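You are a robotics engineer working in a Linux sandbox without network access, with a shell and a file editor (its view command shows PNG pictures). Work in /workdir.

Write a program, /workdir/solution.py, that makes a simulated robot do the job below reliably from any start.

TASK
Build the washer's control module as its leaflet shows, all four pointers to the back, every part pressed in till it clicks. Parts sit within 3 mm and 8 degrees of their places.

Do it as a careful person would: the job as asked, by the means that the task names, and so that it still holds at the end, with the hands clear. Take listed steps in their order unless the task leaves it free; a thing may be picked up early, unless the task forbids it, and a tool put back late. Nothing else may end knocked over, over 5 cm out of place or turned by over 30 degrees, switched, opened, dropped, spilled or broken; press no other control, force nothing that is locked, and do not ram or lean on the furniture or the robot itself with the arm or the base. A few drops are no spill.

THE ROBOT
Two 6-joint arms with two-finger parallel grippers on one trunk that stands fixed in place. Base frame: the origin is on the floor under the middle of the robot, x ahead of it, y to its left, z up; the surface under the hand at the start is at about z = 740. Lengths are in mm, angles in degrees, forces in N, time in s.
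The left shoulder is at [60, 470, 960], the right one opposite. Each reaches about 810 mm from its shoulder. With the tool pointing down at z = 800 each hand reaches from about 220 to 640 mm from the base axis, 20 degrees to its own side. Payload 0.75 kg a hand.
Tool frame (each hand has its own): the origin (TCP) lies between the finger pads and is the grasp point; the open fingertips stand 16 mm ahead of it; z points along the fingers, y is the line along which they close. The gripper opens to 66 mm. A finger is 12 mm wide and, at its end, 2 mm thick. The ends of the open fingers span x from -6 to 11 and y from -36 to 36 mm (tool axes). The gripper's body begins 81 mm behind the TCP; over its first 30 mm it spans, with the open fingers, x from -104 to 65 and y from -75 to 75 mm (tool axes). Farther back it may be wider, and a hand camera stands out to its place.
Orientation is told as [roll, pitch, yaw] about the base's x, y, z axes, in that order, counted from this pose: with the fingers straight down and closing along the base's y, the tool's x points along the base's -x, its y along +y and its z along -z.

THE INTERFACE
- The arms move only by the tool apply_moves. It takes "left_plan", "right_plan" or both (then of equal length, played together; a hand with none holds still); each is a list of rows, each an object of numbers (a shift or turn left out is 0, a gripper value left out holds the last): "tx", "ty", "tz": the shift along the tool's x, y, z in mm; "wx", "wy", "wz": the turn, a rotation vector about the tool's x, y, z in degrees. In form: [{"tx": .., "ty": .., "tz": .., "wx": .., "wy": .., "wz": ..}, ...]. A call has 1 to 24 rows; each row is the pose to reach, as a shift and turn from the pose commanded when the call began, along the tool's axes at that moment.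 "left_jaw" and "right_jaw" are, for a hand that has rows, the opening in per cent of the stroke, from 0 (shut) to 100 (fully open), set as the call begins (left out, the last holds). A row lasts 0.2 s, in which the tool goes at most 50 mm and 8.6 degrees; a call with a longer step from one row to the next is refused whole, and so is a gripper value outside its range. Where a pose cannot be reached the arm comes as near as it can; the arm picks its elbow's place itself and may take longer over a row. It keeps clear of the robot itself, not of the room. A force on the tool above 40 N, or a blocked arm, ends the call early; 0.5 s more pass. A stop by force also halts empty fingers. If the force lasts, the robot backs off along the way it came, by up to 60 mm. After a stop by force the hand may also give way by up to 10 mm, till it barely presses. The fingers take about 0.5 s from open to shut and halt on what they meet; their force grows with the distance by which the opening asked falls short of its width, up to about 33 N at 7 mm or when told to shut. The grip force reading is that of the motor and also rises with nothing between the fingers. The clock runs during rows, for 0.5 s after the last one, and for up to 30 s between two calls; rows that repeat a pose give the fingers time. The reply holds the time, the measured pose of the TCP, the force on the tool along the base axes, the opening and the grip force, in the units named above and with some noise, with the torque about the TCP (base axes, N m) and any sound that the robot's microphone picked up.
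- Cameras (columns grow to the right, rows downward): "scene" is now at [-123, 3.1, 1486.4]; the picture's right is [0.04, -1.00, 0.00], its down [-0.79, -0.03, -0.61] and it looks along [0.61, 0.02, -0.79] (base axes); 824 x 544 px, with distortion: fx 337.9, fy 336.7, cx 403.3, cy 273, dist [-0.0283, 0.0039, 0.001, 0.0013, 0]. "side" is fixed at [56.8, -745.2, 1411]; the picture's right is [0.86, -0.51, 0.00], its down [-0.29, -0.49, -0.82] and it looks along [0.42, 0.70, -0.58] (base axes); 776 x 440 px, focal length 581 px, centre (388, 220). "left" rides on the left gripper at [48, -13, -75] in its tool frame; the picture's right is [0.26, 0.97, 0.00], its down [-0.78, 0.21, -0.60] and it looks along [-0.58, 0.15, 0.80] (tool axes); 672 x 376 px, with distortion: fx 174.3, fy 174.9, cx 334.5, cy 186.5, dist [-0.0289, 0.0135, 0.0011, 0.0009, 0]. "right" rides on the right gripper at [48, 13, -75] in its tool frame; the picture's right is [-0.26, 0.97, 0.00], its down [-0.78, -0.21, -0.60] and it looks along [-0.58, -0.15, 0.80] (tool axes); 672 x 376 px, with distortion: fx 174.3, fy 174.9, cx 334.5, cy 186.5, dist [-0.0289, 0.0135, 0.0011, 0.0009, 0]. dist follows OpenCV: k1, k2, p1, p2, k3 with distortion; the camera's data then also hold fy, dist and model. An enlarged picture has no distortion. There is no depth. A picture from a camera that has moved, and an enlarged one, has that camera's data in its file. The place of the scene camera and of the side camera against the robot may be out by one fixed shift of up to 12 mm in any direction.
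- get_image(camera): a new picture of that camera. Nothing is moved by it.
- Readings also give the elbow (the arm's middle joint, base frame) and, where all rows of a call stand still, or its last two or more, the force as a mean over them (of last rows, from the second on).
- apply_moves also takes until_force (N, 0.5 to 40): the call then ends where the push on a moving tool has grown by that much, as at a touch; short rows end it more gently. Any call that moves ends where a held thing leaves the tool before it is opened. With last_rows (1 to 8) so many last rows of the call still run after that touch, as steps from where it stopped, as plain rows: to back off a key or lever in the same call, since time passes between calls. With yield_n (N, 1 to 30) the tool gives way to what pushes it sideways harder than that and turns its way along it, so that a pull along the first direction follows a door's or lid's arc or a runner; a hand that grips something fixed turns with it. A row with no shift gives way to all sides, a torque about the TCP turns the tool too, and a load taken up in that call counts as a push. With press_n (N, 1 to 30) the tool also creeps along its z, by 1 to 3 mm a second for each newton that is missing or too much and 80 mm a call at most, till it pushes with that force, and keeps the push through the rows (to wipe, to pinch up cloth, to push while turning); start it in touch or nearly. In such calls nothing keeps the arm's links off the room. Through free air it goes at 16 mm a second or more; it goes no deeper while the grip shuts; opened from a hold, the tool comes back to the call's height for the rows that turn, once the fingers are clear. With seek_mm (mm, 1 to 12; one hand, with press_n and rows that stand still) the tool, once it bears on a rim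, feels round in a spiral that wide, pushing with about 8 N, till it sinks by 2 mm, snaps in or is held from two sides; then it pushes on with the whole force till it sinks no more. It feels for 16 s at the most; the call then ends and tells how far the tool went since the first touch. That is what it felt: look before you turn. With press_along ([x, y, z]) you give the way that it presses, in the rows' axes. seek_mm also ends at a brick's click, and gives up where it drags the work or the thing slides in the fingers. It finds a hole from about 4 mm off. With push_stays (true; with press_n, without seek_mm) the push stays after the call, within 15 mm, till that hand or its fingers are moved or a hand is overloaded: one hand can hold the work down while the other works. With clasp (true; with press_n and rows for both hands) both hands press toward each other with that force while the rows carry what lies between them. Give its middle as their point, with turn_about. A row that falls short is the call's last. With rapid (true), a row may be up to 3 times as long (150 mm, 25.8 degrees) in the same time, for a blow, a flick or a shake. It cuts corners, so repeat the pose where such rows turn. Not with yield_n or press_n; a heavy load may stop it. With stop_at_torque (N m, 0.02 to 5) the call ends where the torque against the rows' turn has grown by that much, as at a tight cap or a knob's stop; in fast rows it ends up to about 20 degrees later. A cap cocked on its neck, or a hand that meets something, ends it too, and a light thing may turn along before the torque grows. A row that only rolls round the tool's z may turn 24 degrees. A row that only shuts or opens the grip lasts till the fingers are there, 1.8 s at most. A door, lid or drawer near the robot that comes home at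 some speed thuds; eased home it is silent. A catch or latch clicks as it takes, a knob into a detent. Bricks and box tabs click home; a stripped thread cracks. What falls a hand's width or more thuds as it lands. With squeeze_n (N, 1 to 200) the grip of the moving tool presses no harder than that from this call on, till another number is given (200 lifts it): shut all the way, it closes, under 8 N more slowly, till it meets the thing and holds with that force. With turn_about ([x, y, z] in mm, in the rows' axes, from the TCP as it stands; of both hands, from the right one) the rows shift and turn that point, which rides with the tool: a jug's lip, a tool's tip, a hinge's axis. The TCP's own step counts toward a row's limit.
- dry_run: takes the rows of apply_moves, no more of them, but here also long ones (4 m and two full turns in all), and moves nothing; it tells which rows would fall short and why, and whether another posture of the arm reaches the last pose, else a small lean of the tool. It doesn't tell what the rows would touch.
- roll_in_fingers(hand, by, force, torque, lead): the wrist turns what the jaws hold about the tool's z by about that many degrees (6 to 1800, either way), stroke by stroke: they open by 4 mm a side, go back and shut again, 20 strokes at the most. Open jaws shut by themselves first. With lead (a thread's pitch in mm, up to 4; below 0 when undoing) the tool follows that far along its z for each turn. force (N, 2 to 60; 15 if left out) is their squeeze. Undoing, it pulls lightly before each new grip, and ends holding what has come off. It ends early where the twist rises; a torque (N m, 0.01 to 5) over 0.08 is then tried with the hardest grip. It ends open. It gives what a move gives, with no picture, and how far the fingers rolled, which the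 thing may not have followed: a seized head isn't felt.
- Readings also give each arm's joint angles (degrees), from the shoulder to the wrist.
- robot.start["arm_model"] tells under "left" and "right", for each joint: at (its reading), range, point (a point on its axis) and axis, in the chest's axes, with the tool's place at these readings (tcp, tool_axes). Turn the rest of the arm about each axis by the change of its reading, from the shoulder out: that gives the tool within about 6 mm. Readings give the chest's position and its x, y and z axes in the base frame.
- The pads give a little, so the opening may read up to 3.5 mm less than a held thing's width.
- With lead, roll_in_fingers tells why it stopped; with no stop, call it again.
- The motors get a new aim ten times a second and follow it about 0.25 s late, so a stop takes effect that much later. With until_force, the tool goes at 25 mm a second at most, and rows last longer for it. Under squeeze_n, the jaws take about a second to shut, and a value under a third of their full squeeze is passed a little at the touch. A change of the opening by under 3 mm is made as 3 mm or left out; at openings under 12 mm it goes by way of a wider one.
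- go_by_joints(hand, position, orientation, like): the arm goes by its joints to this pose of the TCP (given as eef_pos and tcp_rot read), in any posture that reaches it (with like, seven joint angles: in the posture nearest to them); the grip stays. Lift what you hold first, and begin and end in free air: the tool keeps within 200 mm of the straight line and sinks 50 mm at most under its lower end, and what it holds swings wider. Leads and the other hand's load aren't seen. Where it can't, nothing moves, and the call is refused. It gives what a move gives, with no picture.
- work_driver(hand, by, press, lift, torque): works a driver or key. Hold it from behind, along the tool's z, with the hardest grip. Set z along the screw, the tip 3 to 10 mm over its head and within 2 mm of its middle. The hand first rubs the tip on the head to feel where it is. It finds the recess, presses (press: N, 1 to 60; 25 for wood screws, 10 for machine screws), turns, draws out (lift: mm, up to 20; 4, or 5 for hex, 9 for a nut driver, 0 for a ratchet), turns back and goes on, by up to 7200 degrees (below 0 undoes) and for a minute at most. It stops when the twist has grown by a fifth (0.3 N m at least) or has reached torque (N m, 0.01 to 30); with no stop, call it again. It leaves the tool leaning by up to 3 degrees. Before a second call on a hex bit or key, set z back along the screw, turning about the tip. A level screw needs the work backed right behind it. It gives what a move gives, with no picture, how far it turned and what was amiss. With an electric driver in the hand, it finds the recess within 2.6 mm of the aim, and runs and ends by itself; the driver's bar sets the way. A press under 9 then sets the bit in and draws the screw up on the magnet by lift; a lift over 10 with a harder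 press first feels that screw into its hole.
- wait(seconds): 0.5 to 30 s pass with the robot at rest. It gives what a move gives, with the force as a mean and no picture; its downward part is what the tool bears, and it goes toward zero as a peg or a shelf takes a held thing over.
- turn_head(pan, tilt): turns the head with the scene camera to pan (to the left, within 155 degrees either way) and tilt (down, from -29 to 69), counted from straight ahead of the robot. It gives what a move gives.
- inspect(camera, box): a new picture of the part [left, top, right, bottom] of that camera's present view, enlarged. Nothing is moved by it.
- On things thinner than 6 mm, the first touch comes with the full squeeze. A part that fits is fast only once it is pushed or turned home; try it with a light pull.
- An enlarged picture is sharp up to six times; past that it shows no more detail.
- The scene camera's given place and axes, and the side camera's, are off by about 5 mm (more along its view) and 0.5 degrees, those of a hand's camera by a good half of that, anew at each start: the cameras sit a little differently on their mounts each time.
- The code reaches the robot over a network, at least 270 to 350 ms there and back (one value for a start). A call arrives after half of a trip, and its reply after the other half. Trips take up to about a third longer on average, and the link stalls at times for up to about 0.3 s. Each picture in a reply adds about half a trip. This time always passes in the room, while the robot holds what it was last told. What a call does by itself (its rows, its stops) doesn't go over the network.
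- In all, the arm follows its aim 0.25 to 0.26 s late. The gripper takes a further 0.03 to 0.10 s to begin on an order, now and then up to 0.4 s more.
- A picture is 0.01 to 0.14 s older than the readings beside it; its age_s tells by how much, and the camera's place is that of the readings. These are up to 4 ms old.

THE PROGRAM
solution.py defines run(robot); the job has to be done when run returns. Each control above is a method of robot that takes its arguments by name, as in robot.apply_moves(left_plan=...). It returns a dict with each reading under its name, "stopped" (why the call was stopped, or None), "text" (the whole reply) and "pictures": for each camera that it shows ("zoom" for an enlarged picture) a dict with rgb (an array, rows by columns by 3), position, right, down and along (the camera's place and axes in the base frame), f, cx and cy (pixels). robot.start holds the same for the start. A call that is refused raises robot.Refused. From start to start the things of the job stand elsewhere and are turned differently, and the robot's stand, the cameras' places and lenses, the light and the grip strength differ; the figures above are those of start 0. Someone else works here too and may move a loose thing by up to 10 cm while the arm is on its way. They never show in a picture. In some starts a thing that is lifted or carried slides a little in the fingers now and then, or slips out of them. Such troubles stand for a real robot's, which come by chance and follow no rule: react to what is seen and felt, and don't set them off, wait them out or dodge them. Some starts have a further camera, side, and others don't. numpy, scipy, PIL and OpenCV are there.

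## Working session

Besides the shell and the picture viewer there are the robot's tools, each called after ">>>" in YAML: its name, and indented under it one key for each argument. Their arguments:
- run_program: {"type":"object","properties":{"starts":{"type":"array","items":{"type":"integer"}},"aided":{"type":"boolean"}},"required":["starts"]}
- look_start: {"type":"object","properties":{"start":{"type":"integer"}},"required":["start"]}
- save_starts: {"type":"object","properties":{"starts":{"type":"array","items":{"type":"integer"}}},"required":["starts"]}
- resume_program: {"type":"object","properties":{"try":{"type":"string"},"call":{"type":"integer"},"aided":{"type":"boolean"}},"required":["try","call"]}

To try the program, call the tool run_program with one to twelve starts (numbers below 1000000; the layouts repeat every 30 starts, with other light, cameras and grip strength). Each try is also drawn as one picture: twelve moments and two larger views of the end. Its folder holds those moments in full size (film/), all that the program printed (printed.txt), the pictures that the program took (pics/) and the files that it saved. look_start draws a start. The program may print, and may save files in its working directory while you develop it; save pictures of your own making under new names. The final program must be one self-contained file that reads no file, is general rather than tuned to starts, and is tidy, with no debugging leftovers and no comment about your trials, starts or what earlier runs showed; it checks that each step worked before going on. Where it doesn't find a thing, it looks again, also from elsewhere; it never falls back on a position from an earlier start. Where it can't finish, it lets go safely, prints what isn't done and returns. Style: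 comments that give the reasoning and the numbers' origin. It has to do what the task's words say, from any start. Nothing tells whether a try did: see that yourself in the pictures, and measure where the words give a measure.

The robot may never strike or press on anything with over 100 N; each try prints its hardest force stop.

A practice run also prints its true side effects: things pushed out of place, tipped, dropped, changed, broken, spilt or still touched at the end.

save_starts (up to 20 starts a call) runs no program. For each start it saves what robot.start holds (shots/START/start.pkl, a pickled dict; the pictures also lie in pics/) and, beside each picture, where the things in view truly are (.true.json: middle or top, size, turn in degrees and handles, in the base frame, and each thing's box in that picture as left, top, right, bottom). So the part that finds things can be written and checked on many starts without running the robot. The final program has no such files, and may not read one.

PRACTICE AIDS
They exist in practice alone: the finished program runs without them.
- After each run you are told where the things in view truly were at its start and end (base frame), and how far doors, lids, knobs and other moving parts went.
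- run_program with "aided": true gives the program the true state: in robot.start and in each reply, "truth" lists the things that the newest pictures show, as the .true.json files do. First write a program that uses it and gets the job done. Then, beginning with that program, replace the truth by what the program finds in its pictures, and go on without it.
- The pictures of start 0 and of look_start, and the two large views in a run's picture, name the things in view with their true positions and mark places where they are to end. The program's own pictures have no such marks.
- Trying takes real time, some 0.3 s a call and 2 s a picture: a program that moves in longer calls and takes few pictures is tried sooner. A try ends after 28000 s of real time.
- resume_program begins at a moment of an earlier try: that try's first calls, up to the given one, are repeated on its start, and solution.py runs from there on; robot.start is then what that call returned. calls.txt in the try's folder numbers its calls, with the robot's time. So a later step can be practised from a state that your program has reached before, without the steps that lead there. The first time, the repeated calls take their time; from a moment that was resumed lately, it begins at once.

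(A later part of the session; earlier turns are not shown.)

```bash
cd /workdir && cat src/e_arm.py src/f_bench.py
```

```text
# ---------------------------------------------------------------------------------------------
# The arms: kinematics, what their readings are out by, and moves that allow for their friction.
# ---------------------------------------------------------------------------------------------

class Trouble(Exception):
    """A step did not go as planned; the job looks again and goes on from what it sees."""


# Link lengths and joint ranges as robot.start["arm_model"] gives them. The ranges keep a margin of
# 6 degrees, but for the shoulder's forward end, which is needed for the farthest parts.
UPPER_ARM, ELBOW_OFFSET, FOREARM, HAND = 300.0, 59.55, 300.0, 200.0
JOINT_LOW = np.array([-169, -98, 8, -169, -99, -169.0])
JOINT_HIGH = np.array([169, 69, 172, 169, 120, 169.0])
LINK_TO_TOOL = np.array([[0, 0, 1.0], [0, 1, 0], [-1, 0, 0]])
HAND_BULK = np.array([corner for box in HAND_BOXES + (((-25, -25, -230), (25, 25, -170)),)
                      for corner in itertools.product(*zip(*box))], float)
JOINT_GIVE = np.array([0.3, 0.2, 0.2, 0.5, 0.25, 0.5])  # degrees per N m, measured by pressing
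STROKE = 66.0
ROW_STEP, ROW_TURN = 46.0, 8.0  # a little under what one row may do


def about(axis, angles):
    """Rotation matrices about the x, y or z axis, for an array of angles."""
    c, s = np.cos(np.radians(angles)), np.sin(np.radians(angles))
    R = np.zeros(np.shape(angles) + (3, 3))
    i, j = (axis + 1) % 3, (axis + 2) % 3
    R[..., axis, axis], R[..., i, i], R[..., j, j], R[..., j, i], R[..., i, j] = 1, c, c, s, -s
    return R


def between(A, B, count):
    """Poses on the straight way from A to B, B included."""
    way = turn_of(inverse(A) @ B)
    return [pose(A[:3, :3] @ rot(way * k / count), A[:3, 3] + (B[:3, 3] - A[:3, 3]) * k / count)
            for k in range(1, count + 1)]


def rows_needed(A, B, step=ROW_STEP, turn=ROW_TURN):
    length, angle = distance(A, B)
    return int(max(length / step, angle / turn)) + 1


class Arm:
    """One arm. Joint angles and poses are the true ones unless they are called read or aimed."""

    def __init__(self, robot, name):
        self.robot, self.name, self.side = robot, name, (1 if name == "right" else -1)
        model = robot.start["arm_model"][name]
        self.shoulder = np.array(robot.start["chest position"]).round() + model["point"][1]
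        self.offsets = np.zeros(6)  # true less read joint angles
        self.base = np.eye(4)       # the arm's true stand against its given one
        self.mount = np.eye(4)      # the camera's true place against its given one, in tool axes
        self.picture = robot.start["pictures"][name]
        self.clicks = 0             # how often something was heard to snap in
        self.take(robot.start)
        self.camera = inverse(self.given_pose(self.read)) @ View(self.picture).T
        self.aim = self.given_pose(self.read)
        self.white = np.full(3, 200.0)  # how white looks to its camera
        self.learnt = np.zeros((2, 6))  # what the lag is out by, turning backward and forward
        self.load = 0.0                 # the weight in the fingers, in N
        self.limit = np.inf             # the x that the hand's body stays before as it travels

    # Kinematics

    def forward(self, q):
        return self.base @ self.given_pose(q)

    def joints(self, T):
        return self.given_joints(inverse(self.base) @ T)

    def given_pose(self, q):
        """The tool's pose as the robot reckons it."""
        q, s = np.asarray(q, float), self.side
        R = about(2, s * q[0]) @ about(1, q[1])
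        place = self.shoulder + R @ (ELBOW_OFFSET, 0, UPPER_ARM)
        R = R @ about(1, q[2] - 90)
        place = place + R[:, 0] * FOREARM
        R = R @ about(0, s * q[3]) @ about(1, q[4]) @ about(0, s * q[5])
        return pose(R @ LINK_TO_TOOL, place + R[:, 0] * HAND)

    def given_joints(self, T):
        """The joint angles of one pose or many, elbow up and wrist bent down; NaN out of reach."""
        wrist = T[..., :3, 3] - HAND * T[..., :3, 2] - self.shoulder
        waist = np.degrees(np.arctan2(wrist[..., 1], wrist[..., 0]))
        upper, skew = np.hypot(UPPER_ARM, ELBOW_OFFSET), np.degrees(np.arctan2(ELBOW_OFFSET,
                                                                              UPPER_ARM))
        cosine = ((wrist ** 2).sum(-1) - upper ** 2 - FOREARM ** 2) / (2 * upper * FOREARM)
        bend = np.arccos(np.where(np.abs(cosine) < 1, cosine, np.nan))
        lean = np.degrees(np.arctan2(np.hypot(wrist[..., 0], wrist[..., 1]), wrist[..., 2])
                          - np.arctan2(FOREARM * np.sin(bend), upper + FOREARM * np.cos(bend)))
        forearm = about(2, waist) @ about(1, lean + np.degrees(bend) - 90)
        M = np.swapaxes(forearm, -1, -2) @ T[..., :3, :3] @ LINK_TO_TOOL.T
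        return np.stack([self.side * waist, lean - skew, np.degrees(bend) + skew,
                         self.side * np.degrees(np.arctan2(M[..., 1, 0], -M[..., 2, 0])),
                         np.degrees(np.arccos(M[..., 0, 0].clip(-1, 1))),
                         self.side * np.degrees(np.arctan2(M[..., 0, 1], M[..., 0, 2]))], -1)

    def strain(self, T, slack=0.0):
        """0 for an easy pose, more toward a straight elbow or wrist, infinite out of reach.

        A slack of 1 uses up some of the safety margins."""
        q = self.joints(T)
        read = q - self.offsets
        with np.errstate(invalid="ignore"):
            fits = ((read > JOINT_LOW - 2 * slack) & (read < JOINT_HIGH + 2 * slack)).all(-1)
            fits &= (q[..., 2] > 29 - 5 * slack) & (q[..., 4] > 12 - 3 * slack) \
                & (np.abs(q[..., 3]) < 115 + 15 * slack)
        # The robot keeps its hands off its own stand, which reaches to about x = 180 and z = 830,
        # and off the arm's foot.
        bulk = np.einsum("...ij,kj->...ki", T[..., :3, :3], HAND_BULK) + T[..., None, :3, 3]
        fits &= ~(((bulk[..., 0] < 200 - 7 * slack) & (bulk[..., 2] < 855 - 7 * slack))
                  | (np.linalg.norm((bulk - self.shoulder)[..., :2], axis=-1) < 130 - 7 * slack)
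                  ).any(-1)
        cost = ((48 - q[..., 2]).clip(0) / 14) ** 2 + ((30 - q[..., 4]).clip(0) / 14) ** 2 \
            + ((np.abs(q[..., 3]) - 70).clip(0) / 35) ** 2 + ((read[..., 1] - 62).clip(0) / 5) ** 2
        return np.where(fits, cost, np.inf)

    def jacobian(self, q):
        """The TCP's shift (mm) and turn (degrees) in base axes for a degree of each joint."""
        T = self.forward(q)
        moved = [self.forward(q + 0.01 * step) for step in np.eye(6)]
        return 100 * np.array([np.r_[M[:3, 3] - T[:3, 3], turn_of(M @ inverse(T))]
                               for M in moved]).T

    def torques(self, q):
        """Each joint's torque, in N m, that pushes the TCP down with 1 N."""
        return -self.jacobian(q)[2] * 180 / np.pi / 1000

    def lag(self, q, way):
        """Aim less reading of joints that turn backward (-1) or forward (1), or rest easy (0).

        Weight bends the joints, and friction gives each a play in which it sticks. For the shoulder
        both grow with the wrist's reach. The figures are fitted to aims and readings in free air."""
        lean, bend = np.radians(q[1:3])
        reach = (ELBOW_OFFSET * np.cos(lean) + UPPER_ARM * np.sin(lean)
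                 + FOREARM * np.sin(lean + bend)) / 1000
        middle = self.learnt.mean(0) + (0, -0.3 - 2.2 * reach, -0.45, 0, 0.1, 0)
        play = (self.learnt[1] - self.learnt[0]) / 2 \
            + (0.15, 0.4 + 1.5 * reach, 0.48, 0.13, 0.27, 0.13)
        sag = JOINT_GIVE * self.torques(q) * self.load if self.load else 0
        return middle + play * way - sag

    def aim_at(self, q, way=0.0):
        return self.given_pose(q - self.offsets + self.lag(q, way))

    # Readings

    def take(self, reply):
        self.reply = reply
        self.clicks += "snap" in reply.get("text", "")
        turn = Rotation.from_euler("xyz", reply[self.name + "_tcp_rot"], degrees=True).as_matrix()
        self.read = self.given_joints(pose(turn @ TOOL_DOWN, reply[self.name + "_eef_pos"]))
        if np.isnan(self.read).any():
            self.read = np.delete(reply[self.name + "_joint angles"], 2)
        self.opening = reply[self.name + "_opening"]
        self.force = np.array(reply[self.name + "_contact_force"], float)

    @property
    def q(self):
        return self.read + self.offsets

    @property
    def T(self):
        return self.forward(self.q)

    def look(self, point, size):
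        """An enlarged picture that spans size mm, top to bottom, around a point."""
        eye = self.eye(self.read)
        view = View(self.robot.inspect(camera=self.name, box=zoom_box(
            self.picture, apply(inverse(eye), point), size))["pictures"]["zoom"])
        # The picture's own pose is a millimetre off the readings, so these alone are used.
        view.read, view.opening, view.white = self.read, self.opening, self.white
        self.locate(view)
        return view

    def eye(self, read):
        return self.forward(read + self.offsets) @ self.mount @ self.camera

    def locate(self, view):
        """Gives a picture of this hand's camera its true pose, and the fingers that stand in it."""
        view.tool, view.T = self.forward(view.read + self.offsets), self.eye(view.read)
        view.covers = [(fingers_shape(view.opening), view.tool, 1.5)]

    # Moves

    def play(self, aims, opening=None):
        """Sends aimed poses as rows, in as few calls as may be. The opening is in mm."""
        if np.isnan(aims).any():
            raise Trouble(f"the {self.name} arm's way leads out of its reach")
        rows = []
        for before, aim in zip([self.aim, *aims], aims):
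            rows += between(before, aim, rows_needed(before, aim))
        while rows:
            back = inverse(self.aim)
            count = next((k for k, row in enumerate(rows[:24]) if
                          k and np.linalg.norm(turn_of(back @ row)) > 160), min(len(rows), 24))
            plan = {self.name + "_plan": [
                dict(zip(("tx", "ty", "tz", "wx", "wy", "wz"), motion_of(back @ row).tolist()))
                for row in rows[:count]]}
            if opening is not None:
                plan[self.name + "_jaw"] = float(np.clip(100 * opening / STROKE, 0, 100))
            self.take(self.robot.apply_moves(**plan))
            self.aim, rows = rows[count - 1], rows[count:]
            if self.reply["stopped"]:
                self.aim = self.aim_at(self.q)
                raise Trouble(f"the {self.name} arm was stopped: {self.reply['stopped']}")

    def follow(self, path, opening=None, learn=True):
        """Goes through a list of joint angles, and learns from where the arm comes to rest.

        The slack is taken up first, so that all joints start together. At the end the aim returns
        to the middle of the play: otherwise the joints would creep on."""
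        steps = np.diff([self.q, *path], axis=0)
        ways = (steps / 0.06).clip(-1, 1)
        aims = [self.aim_at(q, way) for q, way in zip([self.q, *path], [ways[0], *ways])]
        self.play(aims + aims[-1:] * 2 + [self.aim_at(path[-1])], opening)
        print("      follow", len(aims), (self.forward(path[-1]) - self.T)[:3, 3], path[-1] - self.q, ways[-1])  # DEV
        if distance(self.forward(path[-1]), self.T)[0] > 20:
            raise Trouble(f"the {self.name} arm fell short")
        if learn and not self.load:
            miss = (path[-1] - self.q).clip(-0.5, 0.5)
            self.learnt += 0.1 * miss * [steps[-1] < -0.3, steps[-1] > 0.3]

    def line(self, start, end, step=40.0):
        """The joint angles along the straight way between two poses."""
        return list(self.joints(np.array(between(start, end, rows_needed(start, end, step, 7.0)))))

    def glide(self, *poses, step=40.0, opening=None, learn=True):
        """Goes straight from pose to pose, by at most step mm in a row."""
        self.follow([q for A, B in zip([self.T, *poses], poses) for q in self.line(A, B, step)],
                    opening, learn)

    def settle(self, T, point=TIP, tolerance=(0.7, 0.7, 0.9), tries=6):
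        """Corrects until a point that rides with the tool is where the pose T has it.

        Each move errs by some tenths of a millimetre, so this may take a few."""
        extra = np.zeros(6)
        for attempt in range(tries + 1):
            miss = apply(T, point) - apply(self.T, point)
            print("      settle", miss, round(distance(T, self.T)[1], 2))  # DEV
            close = np.linalg.norm(miss / tolerance) < 1 and distance(T, self.T)[1] < 1.0
            if close or attempt == tries:
                return close
            # Keep the small turn that the tool has: then fewer joints have to reverse.
            turned = self.T if distance(T, self.T)[1] < 0.6 else T
            goal = self.joints(shift(apply(T, point) - apply(turned, point)) @ turned)
            way = ((goal - self.q) / 0.06).clip(-1, 1)
            self.play([self.aim_at(goal + extra, way)] * 3 + [self.aim_at(goal + extra)])
            extra = 0.7 * extra + 0.3 * (goal - self.q).clip(-0.4, 0.4)

    def cleared(self, T, height):
        """A pose raised until the whole hand is above a height, and drawn back from the limit."""
        bulk = apply(T, HAND_BULK)
        lowest = min(bulk[:, 2].min(), apply(T, TIP)[2])
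        return shift(min(self.limit - bulk[:, 0].max(), 0), 0, max(height - lowest, 0)) @ T

    def travel(self, T, height, opening=None):
        """Goes up until the hand is above a height, over to a pose, and down to it."""
        here = self.T
        start, end = self.cleared(here, height), self.cleared(T, height)
        first, last = self.joints(start), self.joints(end)
        if np.isnan(first + last).any():
            raise Trouble(f"the {self.name} arm cannot rise far enough")
        path = self.line(here, start) if distance(here, start)[0] > 1 else []
        # Between the two, the joints turn evenly and the hand is raised where that makes it dip.
        count = max(rows_needed(start, end, 38.0, 7.0), int(np.abs(last - first).max() / 9) + 1)
        for k in range(1, count + 1):
            q = first + (last - first) * k / count
            raised = self.joints(self.cleared(self.forward(q), height))
            path.append(raised if np.abs(raised - q).max() < 30 else q)
        if distance(end, T)[0] > 1:
            path += self.line(end, T, 25.0)
        self.follow(path, opening)

    def jump(self, T):
        """Goes to a pose in free air by the robot's own means, which makes the aim known again."""
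        angles = Rotation.from_matrix(T[:3, :3] @ TOOL_DOWN).as_euler("xyz", degrees=True)
        self.take(self.robot.go_by_joints(hand=self.name, position=T[:3, 3].tolist(),
                                          orientation=angles.tolist(),
                                          like=np.insert(self.given_joints(T), 2, 0).tolist()))
        self.aim = T

    def pushing(self, q, force, aside=(0.0, 0.0)):
        """The aim that pushes down with a force from the joint angles q, or from beside them.

        The joints give like springs, so each is aimed ahead by what its share of the force needs.
        Aiming the tool straight down instead would push sideways nearly as hard. Only the shoulder
        has to overcome its friction; the other joints stay in the middle of their play."""
        step = np.linalg.solve(self.jacobian(q), np.r_[aside, 0, 0, 0, 0])
        way = (step / 0.06).clip(-1, 1)
        way[1] = 1
        return self.aim_at(q + step + JOINT_GIVE * self.torques(q) * force, way)

    def arc(self):
        """How the fingertips move, for each mm that they sink, if only the shoulder turns."""
        swing = self.jacobian(self.q)[:, 1]
        way = swing[:3] + np.cross(np.radians(swing[3:]), self.T[:3, :3] @ TIP)
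        return way / -way[2], 1 / -way[2]

    def dip(self, depth):
        """Sinks by the shoulder alone. The other joints stay stuck, so that none of them errs."""
        alone = np.eye(6)[1]
        q, turn = self.q, alone * depth * self.arc()[1]
        self.play([self.aim_at(q + turn * share, alone) for share in (0, 0.5, 1, 1, 1)])

    def relax(self, opening=None, rows=2):
        """Rests where it is, pushing on nothing, and sets the opening meanwhile."""
        self.play([self.aim_at(self.q)] * rows, opening)


def zoom_box(picture, point, size):
    """The box in a camera's plain picture that spans size mm around a point in its axes."""
    height, width = picture["rgb"].shape[:2]
    flat = point[:2] / max(point[2], 1.0)
    k1, k2 = picture["dist"][:2] if picture.get("dist") is not None else (0, 0)
    square = min(flat @ flat, 4.0)
    centre = flat * (1 + k1 * square + k2 * square ** 2) * picture["f"] \
        + (picture["cx"], picture["cy"])
    span = size * picture["f"] * np.linalg.norm(point) / max(point[2], 1.0) ** 2
    half = np.array([width, height]) / 2 * np.clip(span / height, 1 / 6, 0.9)
    centre = np.clip(centre, half, np.array([width, height]) - half)
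    return np.r_[centre - half, centre + half].round().astype(int).tolist()
# ---------------------------------------------------------------------------------------------
# Finding the tray, and calibrating the arms on it.
# ---------------------------------------------------------------------------------------------

TABLE_HEIGHT = 740.0  # roughly, as the task gives it; the calibration measures the tray's own
SURVEYED = rectangle(-45, 0, 0, 470, 900)  # the tray and the table around it
STAGE = Shape().add(TRAY, np.eye(4))
for _name, _kind in CARRIERS.items():
    STAGE.add(_kind.shape, STAND_PLACES[_name])


def tool_pose(tip, azimuth=0.0, lean=0.0, roll=0.0):
    """The tool with its fingertips at a point, leaning from straight down toward an azimuth.

    At roll 0 the hand camera is on the low side of a leaning tool."""
    R = about(2, azimuth) @ about(1, -lean) @ TOOL_DOWN @ about(2, roll)
    return pose(R, np.asarray(tip, float) - R @ TIP)


def park_pose(arm):
    """Beside the tray, out of the scene camera's sight of it and out of the other arm's way."""
    return tool_pose(arm.shoulder + (270, -70 * arm.side, 30), -15 * arm.side)


def plain_pixels(picture, points):
    """Where points lie in a camera's plain picture, with its distortion."""
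    axes = np.array([picture["right"], picture["down"], picture["along"]])
    seen = (np.asarray(points, float) - picture["position"]) @ axes.T
    flat = seen[..., :2] / np.maximum(seen[..., 2:], 1.0)
    k1, k2 = picture["dist"][:2] if picture.get("dist") is not None else (0, 0)
    square = (flat ** 2).sum(-1, keepdims=True).clip(0, 4)
    return flat * (1 + k1 * square + k2 * square ** 2) * picture["f"] \
        + (picture["cx"], picture["cy"])


def mosaic(robot, picture, points):
    """One sharp view of the scene camera around some points, joined from enlarged pictures."""
    size = np.array(picture["rgb"].shape[1::-1])
    zoom = min(6.0, 2100 / picture["f"])  # about 0.45 mm to a pixel
    uv = plain_pixels(picture, points)
    low, high = uv.min(0).clip(0, size), uv.max(0).clip(0, size)
    tile = np.ceil(size / zoom)
    counts = np.ceil((high - low - 5) / (tile - 5)).clip(1).astype(int)
    starts = [np.linspace(low[k], high[k] - tile[k], counts[k]) if counts[k] > 1
              else np.array([(low[k] + high[k] - tile[k]) / 2]) for k in (0, 1)]
    tiles = []
    for corner in itertools.product(*starts):
        corner = np.clip(np.round(corner), 0, size - tile)
        box = np.r_[corner, corner + tile].astype(int).tolist()
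        tiles.append(robot.inspect(camera="scene", box=box)["pictures"]["zoom"])
    f = tiles[0]["f"]
    origins = np.array([-np.array([t["cx"], t["cy"]]) * f / t["f"] for t in tiles])
    centre = -origins.min(0).round()
    whole = tuple((origins.max(0) + centre + size).astype(int).tolist())
    rgb = np.zeros(whole[::-1] + (3,), np.uint8)
    for t, origin in zip(tiles, origins):
        M = np.c_[np.eye(2) * f / t["f"], origin + centre]
        cv2.warpAffine(np.ascontiguousarray(t["rgb"]), M, whole, rgb, cv2.INTER_LINEAR,
                       cv2.BORDER_TRANSPARENT)
    return View(dict(tiles[0], rgb=rgb, cx=centre[0], cy=centre[1]))


def find_mat(view):
    """The tray's rough pose: the large blue rectangle at the table's height, or None."""
    scale, origin = 4.0, np.array([100.0, -900.0])
    grid = np.stack(np.meshgrid(np.arange(250), np.arange(450), indexing="ij"), -1)
    level = TABLE_HEIGHT + MAT_HEIGHT
    uv = view.project(np.dstack([grid * scale + origin, np.full(grid.shape[:2], level)]))
    red, green, blue = np.moveaxis(view.colours(uv), -1, 0)
    for blueness in (1.25, 1.15, 1.35, 1.05):  # the light's colour varies; the wood is under 0.8
        mask = (blue > blueness * red) & (green > red) & view.inside(uv)
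        mask = cv2.morphologyEx(mask.astype(np.uint8), cv2.MORPH_OPEN, np.ones((3, 3), np.uint8))
        count, labels, stats, _ = cv2.connectedComponentsWithStats(mask)
        for label in 1 + np.flatnonzero(stats[1:, cv2.CC_STAT_AREA] > 3000):
            cells = np.argwhere(labels == label) * scale + origin
            middle, sides, angle = cv2.minAreaRect(cells.astype(np.float32))
            if np.abs(np.sort(sides) - (MAT_BACK - MAT_FRONT, 2 * MAT_SIDE)).max() < 50:
                yaw = (angle + (90 if sides[0] > sides[1] else 0) + 90) % 180 - 90
                return shift(*middle, level) @ spin(yaw) @ shift(-(MAT_BACK + MAT_FRONT) / 2)
    return None


def refit(views, shape, T, spread, covers=(), enough=0.88, hop=3.5):
    """Fits a shape, then hops aside: a fit may have settled on the next edge of several alike."""
    best = fit(views, shape, T, spread, covers, (10, 8, 6, 4, 3, 2, 1.5))
    for _ in range(3):
        if best[1] > enough:
            break
        hops = [fit(views, shape, best[0] @ shift(way * hop), spread, covers, (6, 4, 3, 2, 1.5), T)
                for way in (EX, -EX, EY, -EY, EZ, -EZ)]
        better = max(hops, key=lambda result: result[1])
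        if better[1] < best[1] + 0.01:
            break
        best = better
    return best


def search(view, shape, T, reach, spread, covers=(), turns=(-4, -2, 0, 2, 4), depths=(0,)):
    """Fits a shape whose pose may be out by reach pixels, and by some turns and depths."""
    sight = unit(T[:3, 3] - view.T[:3, 3])
    guesses = [shift(sight * depth) @ T @ spin(turn) for turn in turns for depth in depths]
    fits = [fit([view], shape, guess, spread, covers, (10, 8, 6, 4, 3, 2))
            for guess in [T] + [found for _, found in slide(view, shape, guesses, reach, covers, 4)[:3]]]
    return refit([view], shape, max(fits, key=lambda result: result[1])[0], spread, covers)


# Views for the calibration: a point of the tray (its y counts toward the arm's own side), and the
# tool's azimuth (counted inward), lean and roll. They span the postures that the job uses.
CALIBRATION_VIEWS = (((-20, 170), 20, 20, 0), ((-40, 170), 30, 0, 90), ((-70, 230), -60, 35, 0),
                     ((-70, 240), 110, 40, 0), ((-50, 90), 45, 40, 0), ((-10, 100), 0, 42, 180),
                     ((-30, 50), 80, 30, 180), ((-50, 220), 40, 5, -90))


def calibration_pose(arm, tray, height, target, azimuth, lean, roll):
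    """A reachable pose whose camera looks past the fingers at the target, or as near as may be."""
    point = apply(tray, (target[0], -arm.side * target[1], 0))
    R = tool_pose((0, 0, 0), arm.side * azimuth, lean, arm.side * roll)[:3, :3]
    for pull in np.arange(0, 300, 15.0):
        aim = point + pull * unit((arm.shoulder + (330, 150 * arm.side, 0) - point) * (1, 1, 0))
        for gap in np.arange(150, 400, 10.0):
            T = pose(R, aim - R @ (arm.camera[:3, 3] + gap * unit((-0.2, 0, 1))))
            if apply(T, hand_points(66))[:, 2].min() > height:
                break
        if arm.strain(T) < 3:
            return T, aim
    return None


def sighting(view, tray, found, doubt):
    """What a fit of the tray tells: the read joint angles, the camera's pose, and its weights."""
    seen = inverse(view.T) @ found
    carry = np.kron(np.eye(2), seen[:3, :3])  # from the tray's axes to the camera's
    carry[:3, 3:] = np.cross(seen[:3, 3], seen[:3, :3].T).T * np.pi / 180
    doubt = 4 * carry @ doubt @ carry.T + np.diag([0.3, 0.3, 0.3, 0.08, 0.08, 0.08]) ** 2
    return view.read, tray @ inverse(seen), np.linalg.inv(np.linalg.cholesky(doubt))


def solve_calibration(arm, sightings):
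    """Finds the joints' offsets, the camera's mount and the stand that explain the sightings.

    Returns by how much each is missed, in mm and degrees."""
    # The task tells of 2 to 6 degrees at the hand, of some 3 mm and 0.3 degrees at its camera, and
    # of up to 12 mm for the scene camera, by which the tray was placed.
    doubt = np.array([3, 3, 3, 3, 3, 3, 3, 3, 3, 0.4, 0.4, 0.4, 12, 12, 12, 0.3, 0.3])

    def misses(x):
        arm.offsets, arm.mount = x[:6], nudge(x[6:12])
        arm.base = shift(arm.shoulder) @ nudge(np.r_[x[12:], 0]) @ shift(-arm.shoulder)
        return np.array([motion_of(inverse(arm.eye(read)) @ eye) for read, eye, _ in sightings])

    def weighed(x):
        return np.r_[np.concatenate([s[2] @ miss for s, miss in zip(sightings, misses(x))]),
                     x / doubt]

    x = least_squares(weighed, np.zeros(17), x_scale=doubt, loss="soft_l1").x
    return misses(least_squares(weighed, x, x_scale=doubt, loss="cauchy", f_scale=2.0).x)


def calibrate(arm, tray, stage):
    """Shows the tray to the hand's camera from several sides, and fits the arm's errors to that."""
    views, sightings = [], []
    for target in CALIBRATION_VIEWS:
        rough = len(sightings) < 3  # until then the hand may be 30 mm from where it is read
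        height = tray[2, 3] + (90 if rough else 60)
        found = calibration_pose(arm, tray, height, *target)
        if found is None:
            continue
        arm.travel(found[0], height + 10)
        view = arm.look(found[1], 200)
        views.append(view)
        T, share, doubt = search(view, stage, tray, 120 if rough else 40, (10, 10, 10, 3, 3, 3),
                                 (), (-3, 0, 3), (-12, 0, 12) if rough else (0,))
        if share > 0.6:
            sightings.append(sighting(view, tray, T, doubt))
            solve_calibration(arm, sightings)
    # A fit may have gone astray while little was known; now each starts from what all agree on.
    for _ in range(2):
        sightings = []
        for view in views:
            arm.locate(view)
            T, share, doubt = fit([view], stage, tray, (4, 4, 4, 1, 1, 1))
            if share > 0.7:
                sightings.append(sighting(view, tray, T, doubt))
        if len(sightings) < 5:
            return False
        misses = solve_calibration(arm, sightings)
    arm.white = white_of(views, tray)
    print(arm.name, len(sightings), np.linalg.norm(misses[:, :3], axis=1).round(1))  # DEV
    return np.median(np.linalg.norm(misses[:, :3], axis=1)) < 1.5
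```

```bash
cd /workdir && cat src/g_parts.py
```

```text
# ---------------------------------------------------------------------------------------------
# The relief of all that stands on the table.
# ---------------------------------------------------------------------------------------------

class Relief:
    """Heights in cells of 1 mm. The hand comes down from above, so they tell all it can meet."""

    ORIGIN, SIZE = np.array([200, -640]), (720, 1280)

    def __init__(self, z):
        self.z = np.full(self.SIZE, z, np.float32)  # a level, or another relief's heights

    def add(self, shape, T):
        for corners, planes, _ in shape.solids:
            corners, normals = apply(T, corners), planes[:, :3] @ T[:3, :3].T
            low = np.floor(corners[:, :2].min(0) - self.ORIGIN).astype(int).clip(0, self.SIZE)
            high = np.ceil(corners[:, :2].max(0) - self.ORIGIN + 1).astype(int).clip(0, self.SIZE)
            x = np.arange(low[0], high[0])[:, None] + self.ORIGIN[0] - T[0, 3]
            y = np.arange(low[1], high[1])[None, :] + self.ORIGIN[1] - T[1, 3]
            top, bottom = corners[:, 2].max(), corners[:, 2].min()
            for (nx, ny, nz), offset in zip(normals, planes[:, 3]):
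                # Upright faces count as very steep; 0.3 mm more keeps thin pins from dropping out.
                z = T[2, 3] - (nx * x + ny * y + offset - 0.3 * (1 - abs(nz))) \
                    / (nz if abs(nz) > 1e-3 else 1e-3)
                top, bottom = (top, np.maximum(bottom, z)) if nz < -1e-3 \
                    else (np.minimum(top, z), bottom)
            window = self.z[low[0]:high[0], low[1]:high[1]]
            np.maximum(window, np.where(top >= bottom, top, 0), out=window, casting="unsafe")
        return self

    def grown(self, margin):
        disc = cv2.getStructuringElement(cv2.MORPH_ELLIPSE, (2 * margin + 1,) * 2)
        return Relief(cv2.dilate(self.z, disc))

    def under(self, points):
        i = np.rint(points[..., 0] - self.ORIGIN[0]).astype(int).clip(0, self.SIZE[0] - 1)
        j = np.rint(points[..., 1] - self.ORIGIN[1]).astype(int).clip(0, self.SIZE[1] - 1)
        return self.z[i, j]

    def gap(self, points):
        """How far a set of points, or each of several sets, could sink."""
        return (points[..., 2] - self.under(points)).min(-1)


# ---------------------------------------------------------------------------------------------
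# Finding loose parts: by colour, then by silhouette, then by edges.
# ---------------------------------------------------------------------------------------------

# Colours against white, measured in pictures: the mean and the spread of log(red / green),
# log(blue / green) and log(brightness). The table's wood throws a warm light on what lies on it, so
# black and cream have a second entry for the sides of such parts.
COLOURS = (("mat", (-0.22, 0.12, -0.4), (0.05, 0.04, 0.4)),
           ("wood", (0.16, -0.26, -0.25), (0.05, 0.06, 0.35)),
           ("shadow", (0.21, -0.33, -0.9), (0.06, 0.07, 0.35)),
           ("black", (-0.03, 0.05, -1.55), (0.13, 0.12, 0.33)),
           ("black", (0.13, -0.14, -1.35), (0.08, 0.06, 0.27)),
           ("blue", (-0.56, 0.57, -0.5), (0.15, 0.10, 0.45)),
           ("red", (0.85, -0.06, -0.55), (0.22, 0.08, 0.55)),
           ("orange", (0.46, -0.68, -0.3), (0.08, 0.16, 0.5)),
           ("yellow", (0.11, -0.77, -0.25), (0.06, 0.18, 0.4)),
           ("green", (-0.66, -0.45, -0.6), (0.16, 0.14, 0.45)),
           ("cream", (0.015, -0.12, -0.25), (0.03, 0.04, 0.45)),
           ("cream", (0.06, -0.165, -0.5), (0.035, 0.035, 0.2)),
           ("white", (-0.015, 0.015, -0.1), (0.035, 0.03, 0.3)),
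           ("brass", (0.02, -0.33, -1.1), (0.12, 0.16, 0.4)))
MAT_COLOUR = np.array([0.505, 0.635, 0.725])  # the steadiest measure of a camera's white
NAMES = list(dict.fromkeys(colour[0] for colour in COLOURS)) + ["grey"]
FLOOR, HIDDEN = 100, 101  # more values of a backdrop than the colours' numbers
GRAIN = 0.6               # mm to a pixel while silhouettes are compared


def colour_shares(rgb, white):
    """For each colour, how likely each pixel has it."""
    level = np.log(rgb.astype(np.float32) / np.float32(white) + 0.04)
    features = (level[..., 0] - level[..., 1], level[..., 2] - level[..., 1], level.max(-1))
    odds = collections.defaultdict(float)
    for name, means, spreads in COLOURS:
        square = sum(((f - m) / s) ** 2 for f, m, s in zip(features, means, spreads))
        odds[name] += (1 + square / 8) ** -5.5 / float(np.prod(spreads))  # a bell with wide skirts
    total = sum(odds.values()) + 0.3
    return {name: odd / total for name, odd in odds.items()}


def white_of(views, tray):
    """How white looks to a camera, from the mat in its pictures."""
    grid = apply(tray, [(x, y, 0) for x in range(-200, 90, 8) for y in range(-340, 340, 8)])
    seen = []
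    for view in views:
        uv = view.project(grid)
        seen.append(view.colours(uv[view.inside(uv) & (apply(inverse(view.T), grid)[:, 2] > 0)]))
    rgb = np.vstack(seen)[:, 0]
    return np.median(rgb[(rgb[:, 2] > 1.15 * rgb[:, 0]) & (rgb[:, 1] > 60)], 0) / MAT_COLOUR


def backdrop(view, things):
    """The depths and the colours' numbers that the known things, as (shape, pose), would show."""
    depth = np.full((view.height, view.width), 1e5, np.float32)
    labels = np.full(depth.shape, FLOOR, np.uint8)
    for shape, T in things:
        view.cast(shape, T, depth, labels, lambda c: FLOOR if c == "mat" else NAMES.index(c))
    for shape, T, _ in view.covers:
        view.cast(shape, T, depth, labels, lambda c: HIDDEN)
    labels[view.rgb.max(2) == 0] = HIDDEN  # outside the picture
    return depth, labels


def near_mask(mask, reach):
    return cv2.dilate(mask.astype(np.uint8), np.ones((2 * reach + 1,) * 2, np.uint8)) > 0


class Spot:
    """The surroundings of a point in one view, ready to be compared with poses of a part."""

    def __init__(self, view, point, things, size=76.0):
        self.view = view.facing(point, size, GRAIN)
        coarse = np.linalg.norm(point - view.T[:3, 3]) / view.f > 0.3
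        self.sharp = view.facing(point, size, 0.3 if coarse else 0.2)
        self.shares = colour_shares(self.view.rgb, view.white)
        self.depth, self.behind = backdrop(self.view, things)
        self.maps = {}

    def evidence(self, kind):
        """One layer for each of the kind's colours: from 1 where it shows to -1 where it does not.

        It is near 0 where something else may stand before the part, or would look the same."""
        if kind.name not in self.maps:
            shares, layers = self.shares, []
            hidden = near_mask(self.behind == HIDDEN, 2)
            floor = shares["mat"] + shares["wood"]
            against = np.where(near_mask(self.behind != FLOOR, 1), 0.3, 0.4 + 0.6 * floor)
            for colour in kind.colours:
                p = shares[colour]
                if colour == "brass":  # pins are thin and take on their surroundings' colour
                    p = np.maximum(p, 0.6 * (1 - floor - shares[kind.colour]).clip(0))
                elif colour == kind.colour:  # across print and highlights
                    p = cv2.morphologyEx(p, cv2.MORPH_CLOSE, np.ones((5, 5), np.uint8))
                same = near_mask(self.behind == NAMES.index(colour), 2)
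                layer = np.where(hidden, 0, np.where(same, 0.5 * (p - 0.5).clip(None, 0),
                                                     p - (1 - p) * against))
                # Pins and marks are small but tell which way the part lies: they count more. What
                # the body earns where they are is theirs too, so that they are not a loss.
                layers.append(1.5 * layer + layers[0].clip(0) if layers else layer)
            self.maps[kind.name] = np.dstack(layers).astype(np.float32)
        return self.maps[kind.name]

    def gain(self, kind, T):
        """The area, in square mm, that a pose explains less that which speaks against it."""
        image = np.zeros(self.behind.shape, np.uint8)
        self.view.cast(kind.shape, T, self.depth + 0.5, image, lambda c: 1 + kind.colours.index(c))
        evidence = self.evidence(kind)
        around = near_mask(image, 5) & ~near_mask(image, 2)  # the colour should end with the part
        return GRAIN ** 2 * (sum(evidence[image == k + 1, k].sum() for k in range(len(kind.colours)))
                             - 0.6 * evidence[around, 0].clip(0).sum())

    def shown(self, kind, T):
        """The share of a pose's silhouette that nothing known hides."""
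        images = np.zeros((2, *self.behind.shape), np.uint8)
        for image, depth in zip(images, (self.depth + 0.5, np.full_like(self.depth, 1e5))):
            self.view.cast(kind.shape, T, depth, image, lambda c: 1)
        return images[0, self.behind != HIDDEN].sum() / max(images[1].sum(), 1)

    def slide(self, kind, T, reach):
        """Slides a rough drawing of a pose across the picture: the best gain, its middle's ray."""
        image = np.zeros(self.behind.shape, np.uint8)
        height = apply(inverse(T), self.view.T[:3, 3])[2]
        for corners, _, colour in sorted(kind.shape.solids,  # they are stacked along Z
                                         key=lambda solid: -abs(height - solid[0][:, 2].mean())):
            self.view.paint(image, apply(T, corners), 1 + kind.colours.index(colour))
        u, v, width, height = cv2.boundingRect(image)
        if not width:
            return -np.inf, None
        left, top = max(u - reach, 0), max(v - reach, 0)
        drawing = image[v:v + height, u:u + width, None] == 1 + np.arange(len(kind.colours))
        gains = cv2.matchTemplate(
            self.evidence(kind)[top:v + height + reach, left:u + width + reach],
            drawing.astype(np.float32), cv2.TM_CCORR)
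        _, gain, _, (du, dv) = cv2.minMaxLoc(gains)
        middle = self.view.project(apply(T, kind.middle)) + (left + du - u, top + dv - v)
        return gain * GRAIN ** 2, self.view.rays(middle)


def any_turns(count):
    """Evenly spread orientations, by the super-Fibonacci spiral."""
    s = np.arange(count) + 0.5
    r, a, b = np.sqrt(s / count), 2 * np.pi * s / np.sqrt(2), 2 * np.pi * s / 1.533751168755
    rest = np.sqrt(1 - r ** 2)
    turns = Rotation.from_quat(np.c_[r * np.sin(a), r * np.cos(a), rest * np.sin(b),
                                     rest * np.cos(b)]).as_matrix()
    return turns


def landings(kind, R, eye, ray, relief):
    """The poses, with the part's middle on a ray, in which it just touches what is below."""
    turned = pose(R) @ shift(-kind.middle)
    heights = np.arange(TABLE_HEIGHT + 75, TABLE_HEIGHT, -0.5)
    middles = eye + ray * ((heights - eye[2]) / min(ray[2], -0.1))[:, None]
    gaps = relief.gap(apply(turned, kind.probes) + middles[:, None])
    touching = np.flatnonzero((gaps[:-1] > 0) & (gaps[1:] <= 0))
    return [shift(middles[k] - EZ * max(gaps[k + 1], -0.5) * (gaps[k] < 1) + ray * 0.3) @ turned
            for k in touching]


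def judge(kind, T, spots, spread, covers):
    """Fits a pose by its edges. Returns its worth (square mm explained, on average) and the pose."""
    T, share, _ = fit([spot.sharp for spot in spots], kind.shape, T, spread, covers, (5, 3, 2))
    gain = np.mean([spot.gain(kind, T) for spot in spots])
    return gain + 0.7 * kind.area * (share - 0.7), T


def spread_for(T, across, up, tilt, yaw):
    """A covariance that is given in the base's axes, in those of a pose."""
    carry = np.kron(np.eye(2), T[:3, :3].T)
    return carry @ np.diag(np.array([across, across, up, tilt, tilt, yaw]) ** 2) @ carry.T


def rest_turns(kind, rests):
    """The orientations of a kind on some of its rests, at all yaws that differ."""
    return [about(2, yaw) @ rest[:3, :3] for k, rest in enumerate(rests)
            for yaw in np.arange(0, 180 if abs(rest[2, 2]) > 0.99 and not kind.round else 360,
                                 12.0 if k == 0 or not kind.round else 45.0)]


def best_pose(kind, spots, point, relief, covers, turns=None, most=10, reach=16):
    """Looks for a part near a point: resting in one of some orientations, or else leaning anyhow."""
    spot, eye, anyhow = spots[0], spots[0].view.T[:3, 3], turns is None
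    if anyhow:
        turns = [R for R in any_turns(500 if kind.round else 1400) if kind.round or R[2, 0] > 0]
    slid = [(*spot.slide(kind, pose(R, point) @ shift(-kind.middle), int(reach / GRAIN)), R)
            for R in turns]
    slid.sort(key=lambda item: -item[0])
    found, tried = [], []
    for gain, ray, R in slid[:60]:
        if len(tried) == most or gain < max(0.7 * slid[0][0], 0.1 * kind.area):
            break
        if any(np.trace(R.T @ other) > 2.87 for other in tried):  # within 20 degrees
            continue
        tried.append(R)
        for T in landings(kind, R, eye, ray, relief):
            if anyhow:
                found.append(judge(kind, T, spots, spread_for(T, 3, 1.5, 12, 12), covers))
                continue
            lowest = apply(T, kind.probes)[:, 2].min()
            if relief.under(apply(T, kind.middle)) > lowest - 1.5:
                worth, T = judge(kind, T, spots, spread_for(T, 2.5, 0.3, 0.7, 8), covers)
                # What is rare has to explain more: lying on top of something, tilted or upside
                # down, or a knob that doesn't stand.
                rarity = 0.07 * (lowest > TABLE_HEIGHT + MAT_HEIGHT + 3) \
                    + (0.12 * (R[2, 2] < 0.9) if kind.round
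                       else 0.04 * (R[2, 2] < -0.9 or 0.3 < R[2, 2] < 0.9))
                found.append((worth - rarity * kind.area, T))
    return max(found, key=lambda item: item[0], default=(-np.inf, None))


# ---------------------------------------------------------------------------------------------
# The bench: where everything is believed to be.
# ---------------------------------------------------------------------------------------------

LEAFLET_X = 165.0  # the leaflet leans back from a foot that is 50 mm or more behind the mat
NEEDED = collections.Counter(name for name, _, _ in itertools.chain(*STEPS))


def sliding(A, B):
    """The level motion that gives pose A the place and the yaw of pose B."""
    return shift(*B[:2, 3]) @ spin(heading(B[:3, 0]) - heading(A[:3, 0])) @ shift(*-A[:2, 3])


class Part:
    def __init__(self, kind, T, worth=1.0):
        self.kind, self.worth = kind, worth  # worth: about 1 for a part in plain sight
        self.holder, self.own = None, T      # what it has been put into, and its pose on that
        self.clicked, self.punches = False, 0

    @property
    def T(self):
        return self.own if self.holder is None else self.holder.T @ self.own

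    @property
    def middle(self):
        return apply(self.T, self.kind.middle)

    @property
    def root(self):
        return self if self.holder is None else self.holder.root

    def slide_to(self, T):
        """Takes over the place and the yaw of a pose, with all that it is built into."""
        self.root.own = sliding(self.T, T) @ self.root.own

    def alike(self, T):
        """Of a pose and its half turn, if that is as good, the one nearer to the present pose."""
        if self.kind.pins and (self.T[:3, :2] * T[:3, :2]).sum() < 0:
            return T @ spin(180)
        return T


class Bench:
    def __init__(self, tray):
        self.level, self.limit = tray[2, 3], tray[0, 3] + LEAFLET_X
        self.stand = Part(Kind("tray", TRAY, [((0, 0, 0), (0, 0, 0))], 0.0), tray)
        self.ground = Relief(self.level - MAT_HEIGHT).add(TRAY, tray)
        self.carriers = {name: Part(kind, tray @ STAND_PLACES[name])
                         for name, kind in CARRIERS.items()}
        self.parts = []
        self.shunned = []  # the (arm, tool pose) at which something has gone wrong
        self.mirages = []  # the (kind, point) of parts that a close look did not find

    @property
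    def tray(self):
        return self.stand.T

    def things(self, *without):
        """All that is known, as (shape, pose), but for some parts or carriers."""
        return [(part.kind.shape, part.T) for part in
                [self.stand, *self.carriers.values(), *self.parts] if part not in without]

    def relief(self, *without):
        relief = Relief(self.ground.z)
        for shape, T in self.things(self.stand, *without):
            relief.add(shape, T)
        return relief

    def clearance(self, points, relief=None, above=1.0):
        """How far points are from all that stands on the mat, and from the mat's edge."""
        z = (relief or self.ground).z - self.level
        free = ((z < above) & (z > -3)).astype(np.uint8)
        return Relief(cv2.distanceTransform(free, cv2.DIST_L2, 5)).under(points)

    def covers(self, view, point, *without, reach=45.0):
        """The solids that may stand between a camera and what is near a point."""
        sight, shape = unit(view.T[:3, 3] - point), Shape()
        for thing, T in self.things(*without):
            for solid in thing.solids:
                corners = apply(T, solid[0]) - point
                radius = np.linalg.norm(np.ptp(corners, axis=0)) / 2
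                middle = corners.mean(0)
                if np.linalg.norm(middle - sight * max(middle @ sight, 0)) < radius + reach:
                    single = Shape()
                    single.solids = [solid]
                    shape.add(single, T)
        return [(shape, np.eye(4), 0.0)]

    def identify(self, kinds, views, point, *without, guess=None, relief=None):
        """The part, of one of some kinds, that best explains what views show near a point."""
        things, relief = self.things(*without), relief or self.relief(*without)
        spots = [Spot(view, point, things) for view in views]
        covers = self.covers(views[0], point, *without)
        found = []
        for kind in kinds:
            for rests, most in ((kind.rests, 6), (kind.tilts, 2)):
                found.append((*best_pose(kind, spots, point, relief, covers,
                                         rest_turns(kind, rests), most), kind))
            for top, _ in NESTS if kind.pins else ():
                T = self.tray @ shift(top)
                if np.linalg.norm(T[:2, 3] - point[:2]) < 25:
                    found.append((*judge(kind, T, spots, (1.5, 2, 0.5, 2, 2, 8), covers), kind))
        if guess is not None:
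            kind, T = guess.kind, guess.T
            worth, T = judge(kind, T, spots, spread_for(T, 1.5, 0.5, 2, 4), covers)
            found.append((worth + 0.04 * kind.area, T, kind))
        worth, T, kind = max(found, key=lambda item: item[0])
        if 0.05 * kind.area < worth < 0.85 * kind.area:
            for kind in kinds:  # leaning on something is rare: it has to explain clearly more
                worth, T = best_pose(kind, spots, point, relief, covers)
                found.append((worth - (0.16 if kind.round else 0.09) * kind.area, T, kind))
        worth, T, kind = max(found, key=lambda item: item[0])
        return Part(kind, T, worth / kind.area)

    def loose(self, name=None):
        return [part for part in self.parts if part.holder is None and name in (None, part.kind.name)]

    def missing(self):
        return NEEDED - collections.Counter(part.kind.name for part in self.parts)

    def patches(self, view, colours):
        """Patches of some colours that nothing known explains, largest first: (colour, point)."""
        gap = np.linalg.norm(view.T[:3, 3] - view.on_level(
            np.array([view.width, view.height]) / 2, self.level))
        small = view.scaled(min(gap / view.f / 0.9, 1))  # about 0.9 mm to a pixel
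        shares, behind = colour_shares(small.rgb, view.white), backdrop(small, self.things())[1]
        found = []
        for colour in colours:
            mask = (shares[colour] > 0.5) & ~near_mask(behind == NAMES.index(colour), 3) \
                & ~near_mask(behind == HIDDEN, 4)
            if colour == "black":  # shadows lie along and under things
                mask &= (shares[colour] > 0.75) & ~near_mask(behind != FLOOR, 3)
            mask = cv2.morphologyEx(mask.astype(np.uint8), cv2.MORPH_OPEN, np.ones((4, 4), np.uint8))
            count, _, stats, middles = cv2.connectedComponentsWithStats(mask)
            for area, uv in zip(stats[1:, cv2.CC_STAT_AREA], middles[1:]):
                point = small.on_level(uv, self.level + 8)
                x, y, _ = apply(inverse(self.tray), point)
                if 25 < area < 6000 and -262 < x < 230 and abs(y) < 480 \
                        and self.ground.under(point) < self.level + 25:
                    found.append((area, colour, point))
        return [item[1:] for item in sorted(found, key=lambda item: -item[0])]

    def built(self, holder, *without):
        """A carrier's shape with all that has been put into it, and those parts."""
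        shape, parts = Shape().add(holder.kind.shape, np.eye(4)), []
        for part in [*self.carriers.values(), *self.parts]:
            if part.holder is holder and part not in without:
                inner, more = self.built(part, *without)
                shape.add(inner, part.own, 0.5)
                parts += [part, *more]
        return shape, parts

    def review(self, view, held=None):
        """Follows the tray and the carriers to where a view shows them, and forgets the loose
        parts that are not where they were."""
        self.follow_tray(view)
        for carrier in self.carriers.values():
            if carrier.holder is None and carrier is not held:
                self.follow(carrier, view)
        for part in self.loose():
            if part is not held:
                spot = Spot(view, part.middle, self.things(part))
                worth, _ = judge(part.kind, part.T, [spot], spread_for(part.T, 1.5, 0.5, 1.5, 4),
                                 self.covers(view, part.middle, part))
                shown = spot.shown(part.kind, part.T)
                if shown > 0.35 and worth < (0.5 * shown - 0.25) * part.kind.area:
                    print("forgets", part.kind.name, worth / part.kind.area, shown)  # DEV
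                    self.parts.remove(part)

    def follow_tray(self, view):
        """The tray is loose too, and what lies on it goes along."""
        covers = [(shape, T, 1.0) for shape, T in self.things(self.stand)]
        T, share, _ = refit([view], TRAY, self.tray, (5, 5, 0.2, 0.05, 0.05, 1), covers, 0.8)
        if share < 0.7:
            T, share, _ = search(view, TRAY, self.tray, 150, (8, 8, 0.2, 0.05, 0.05, 2), covers)
        off, turned = distance(T, self.tray)
        print("follows tray %.2f" % share, motion_of(inverse(self.tray) @ T))  # DEV
        if share > 0.6 and (off > 0.8 or turned > 0.15):
            change = sliding(self.tray, T)
            for part in [*self.carriers.values(), *self.parts]:
                if part.holder is None and self.ground.under(part.middle) > self.level - 1:
                    part.own = change @ part.own
            self.stand.own = change @ self.tray
            self.ground = Relief(self.level - MAT_HEIGHT).add(TRAY, self.tray)

    def follow(self, carrier, view):
        shape = self.built(carrier)[0]
        T, share, _ = refit([view], shape, carrier.T, (3, 3, 0.5, 0.4, 0.4, 2), enough=0.8)
        print("follows %s %.2f" % (carrier.kind.name, share), motion_of(inverse(carrier.T) @ T))  # DEV
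        if share > 0.75:
            carrier.slide_to(T)
            return
        # Someone has moved it, or it has fallen: it may lie on the mat, or lean on something.
        found, low = [(T, share)], self.level - shape.corners[:, 2].min()
        for z in (low, low + 10) if carrier.kind.entry else (low,):
            guesses = [shift(*carrier.T[:2, 3], z) @ spin(turn) for turn in range(-180, 180, 4)]
            for _, guess in slide(view.scaled(0.4), shape, guesses, 150, stride=2)[:4]:
                guess = shift(view.on_level(view.project(guess[:3, 3]), z)) \
                    @ spin(heading(guess[:3, 0]))
                found.append(refit([view], shape, guess, (5, 5, 0.7, 1, 1, 4), enough=0.8)[:2])
                T, share, _ = refit([view], shape, guess, (5, 5, 4, 5, 8, 4), enough=0.8)
                found.append((T, share - 0.05))
        T, share = max(found, key=lambda item: item[1])
        print("   search %.2f" % share, motion_of(inverse(carrier.T) @ T))  # DEV
        if share > found[0][1] + 0.03 and share > 0.62:
            carrier.own = T
        elif found[0][1] > 0.62:
            carrier.slide_to(found[0][0])

    def discover(self, view):
        """Adds the missing parts that a view shows."""
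        for _ in range(3):  # parts that touch make one patch: each round takes one of them
            missing, relief = self.missing(), self.relief()
            kinds = [KINDS[name] for name in missing]
            found = [self.identify([kind for kind in kinds if kind.colour == colour], [view], point,
                                   relief=relief)
                     for colour, point in self.patches(view, {kind.colour for kind in kinds})]
            count = len(self.parts)
            for part in sorted(found, key=lambda part: -part.worth * part.kind.area ** 0.3):
                if self.credible(part) and self.missing()[part.kind.name] and all(
                        np.linalg.norm(np.cross(other.middle - part.middle,
                                                unit(part.middle - view.T[:3, 3]))) > 10
                        for other in self.parts):
                    self.parts.append(part)
            if count == len(self.parts) or not self.missing():
                return

    def credible(self, part):
        """Whether a sighting is worth a close look. Shadows and the wood's grain can pass for black
        and cream; for the bright colours a glimpse will do, unless it has misled before."""
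        if part.worth < 0.22:
            return False
        misled = any(kind is part.kind and np.linalg.norm(point - part.middle) < 15
                     for kind, point in self.mirages)
        return part.worth > (0.55 if misled else 0.36 * (part.kind.colour in ("black", "cream", "white")))
```

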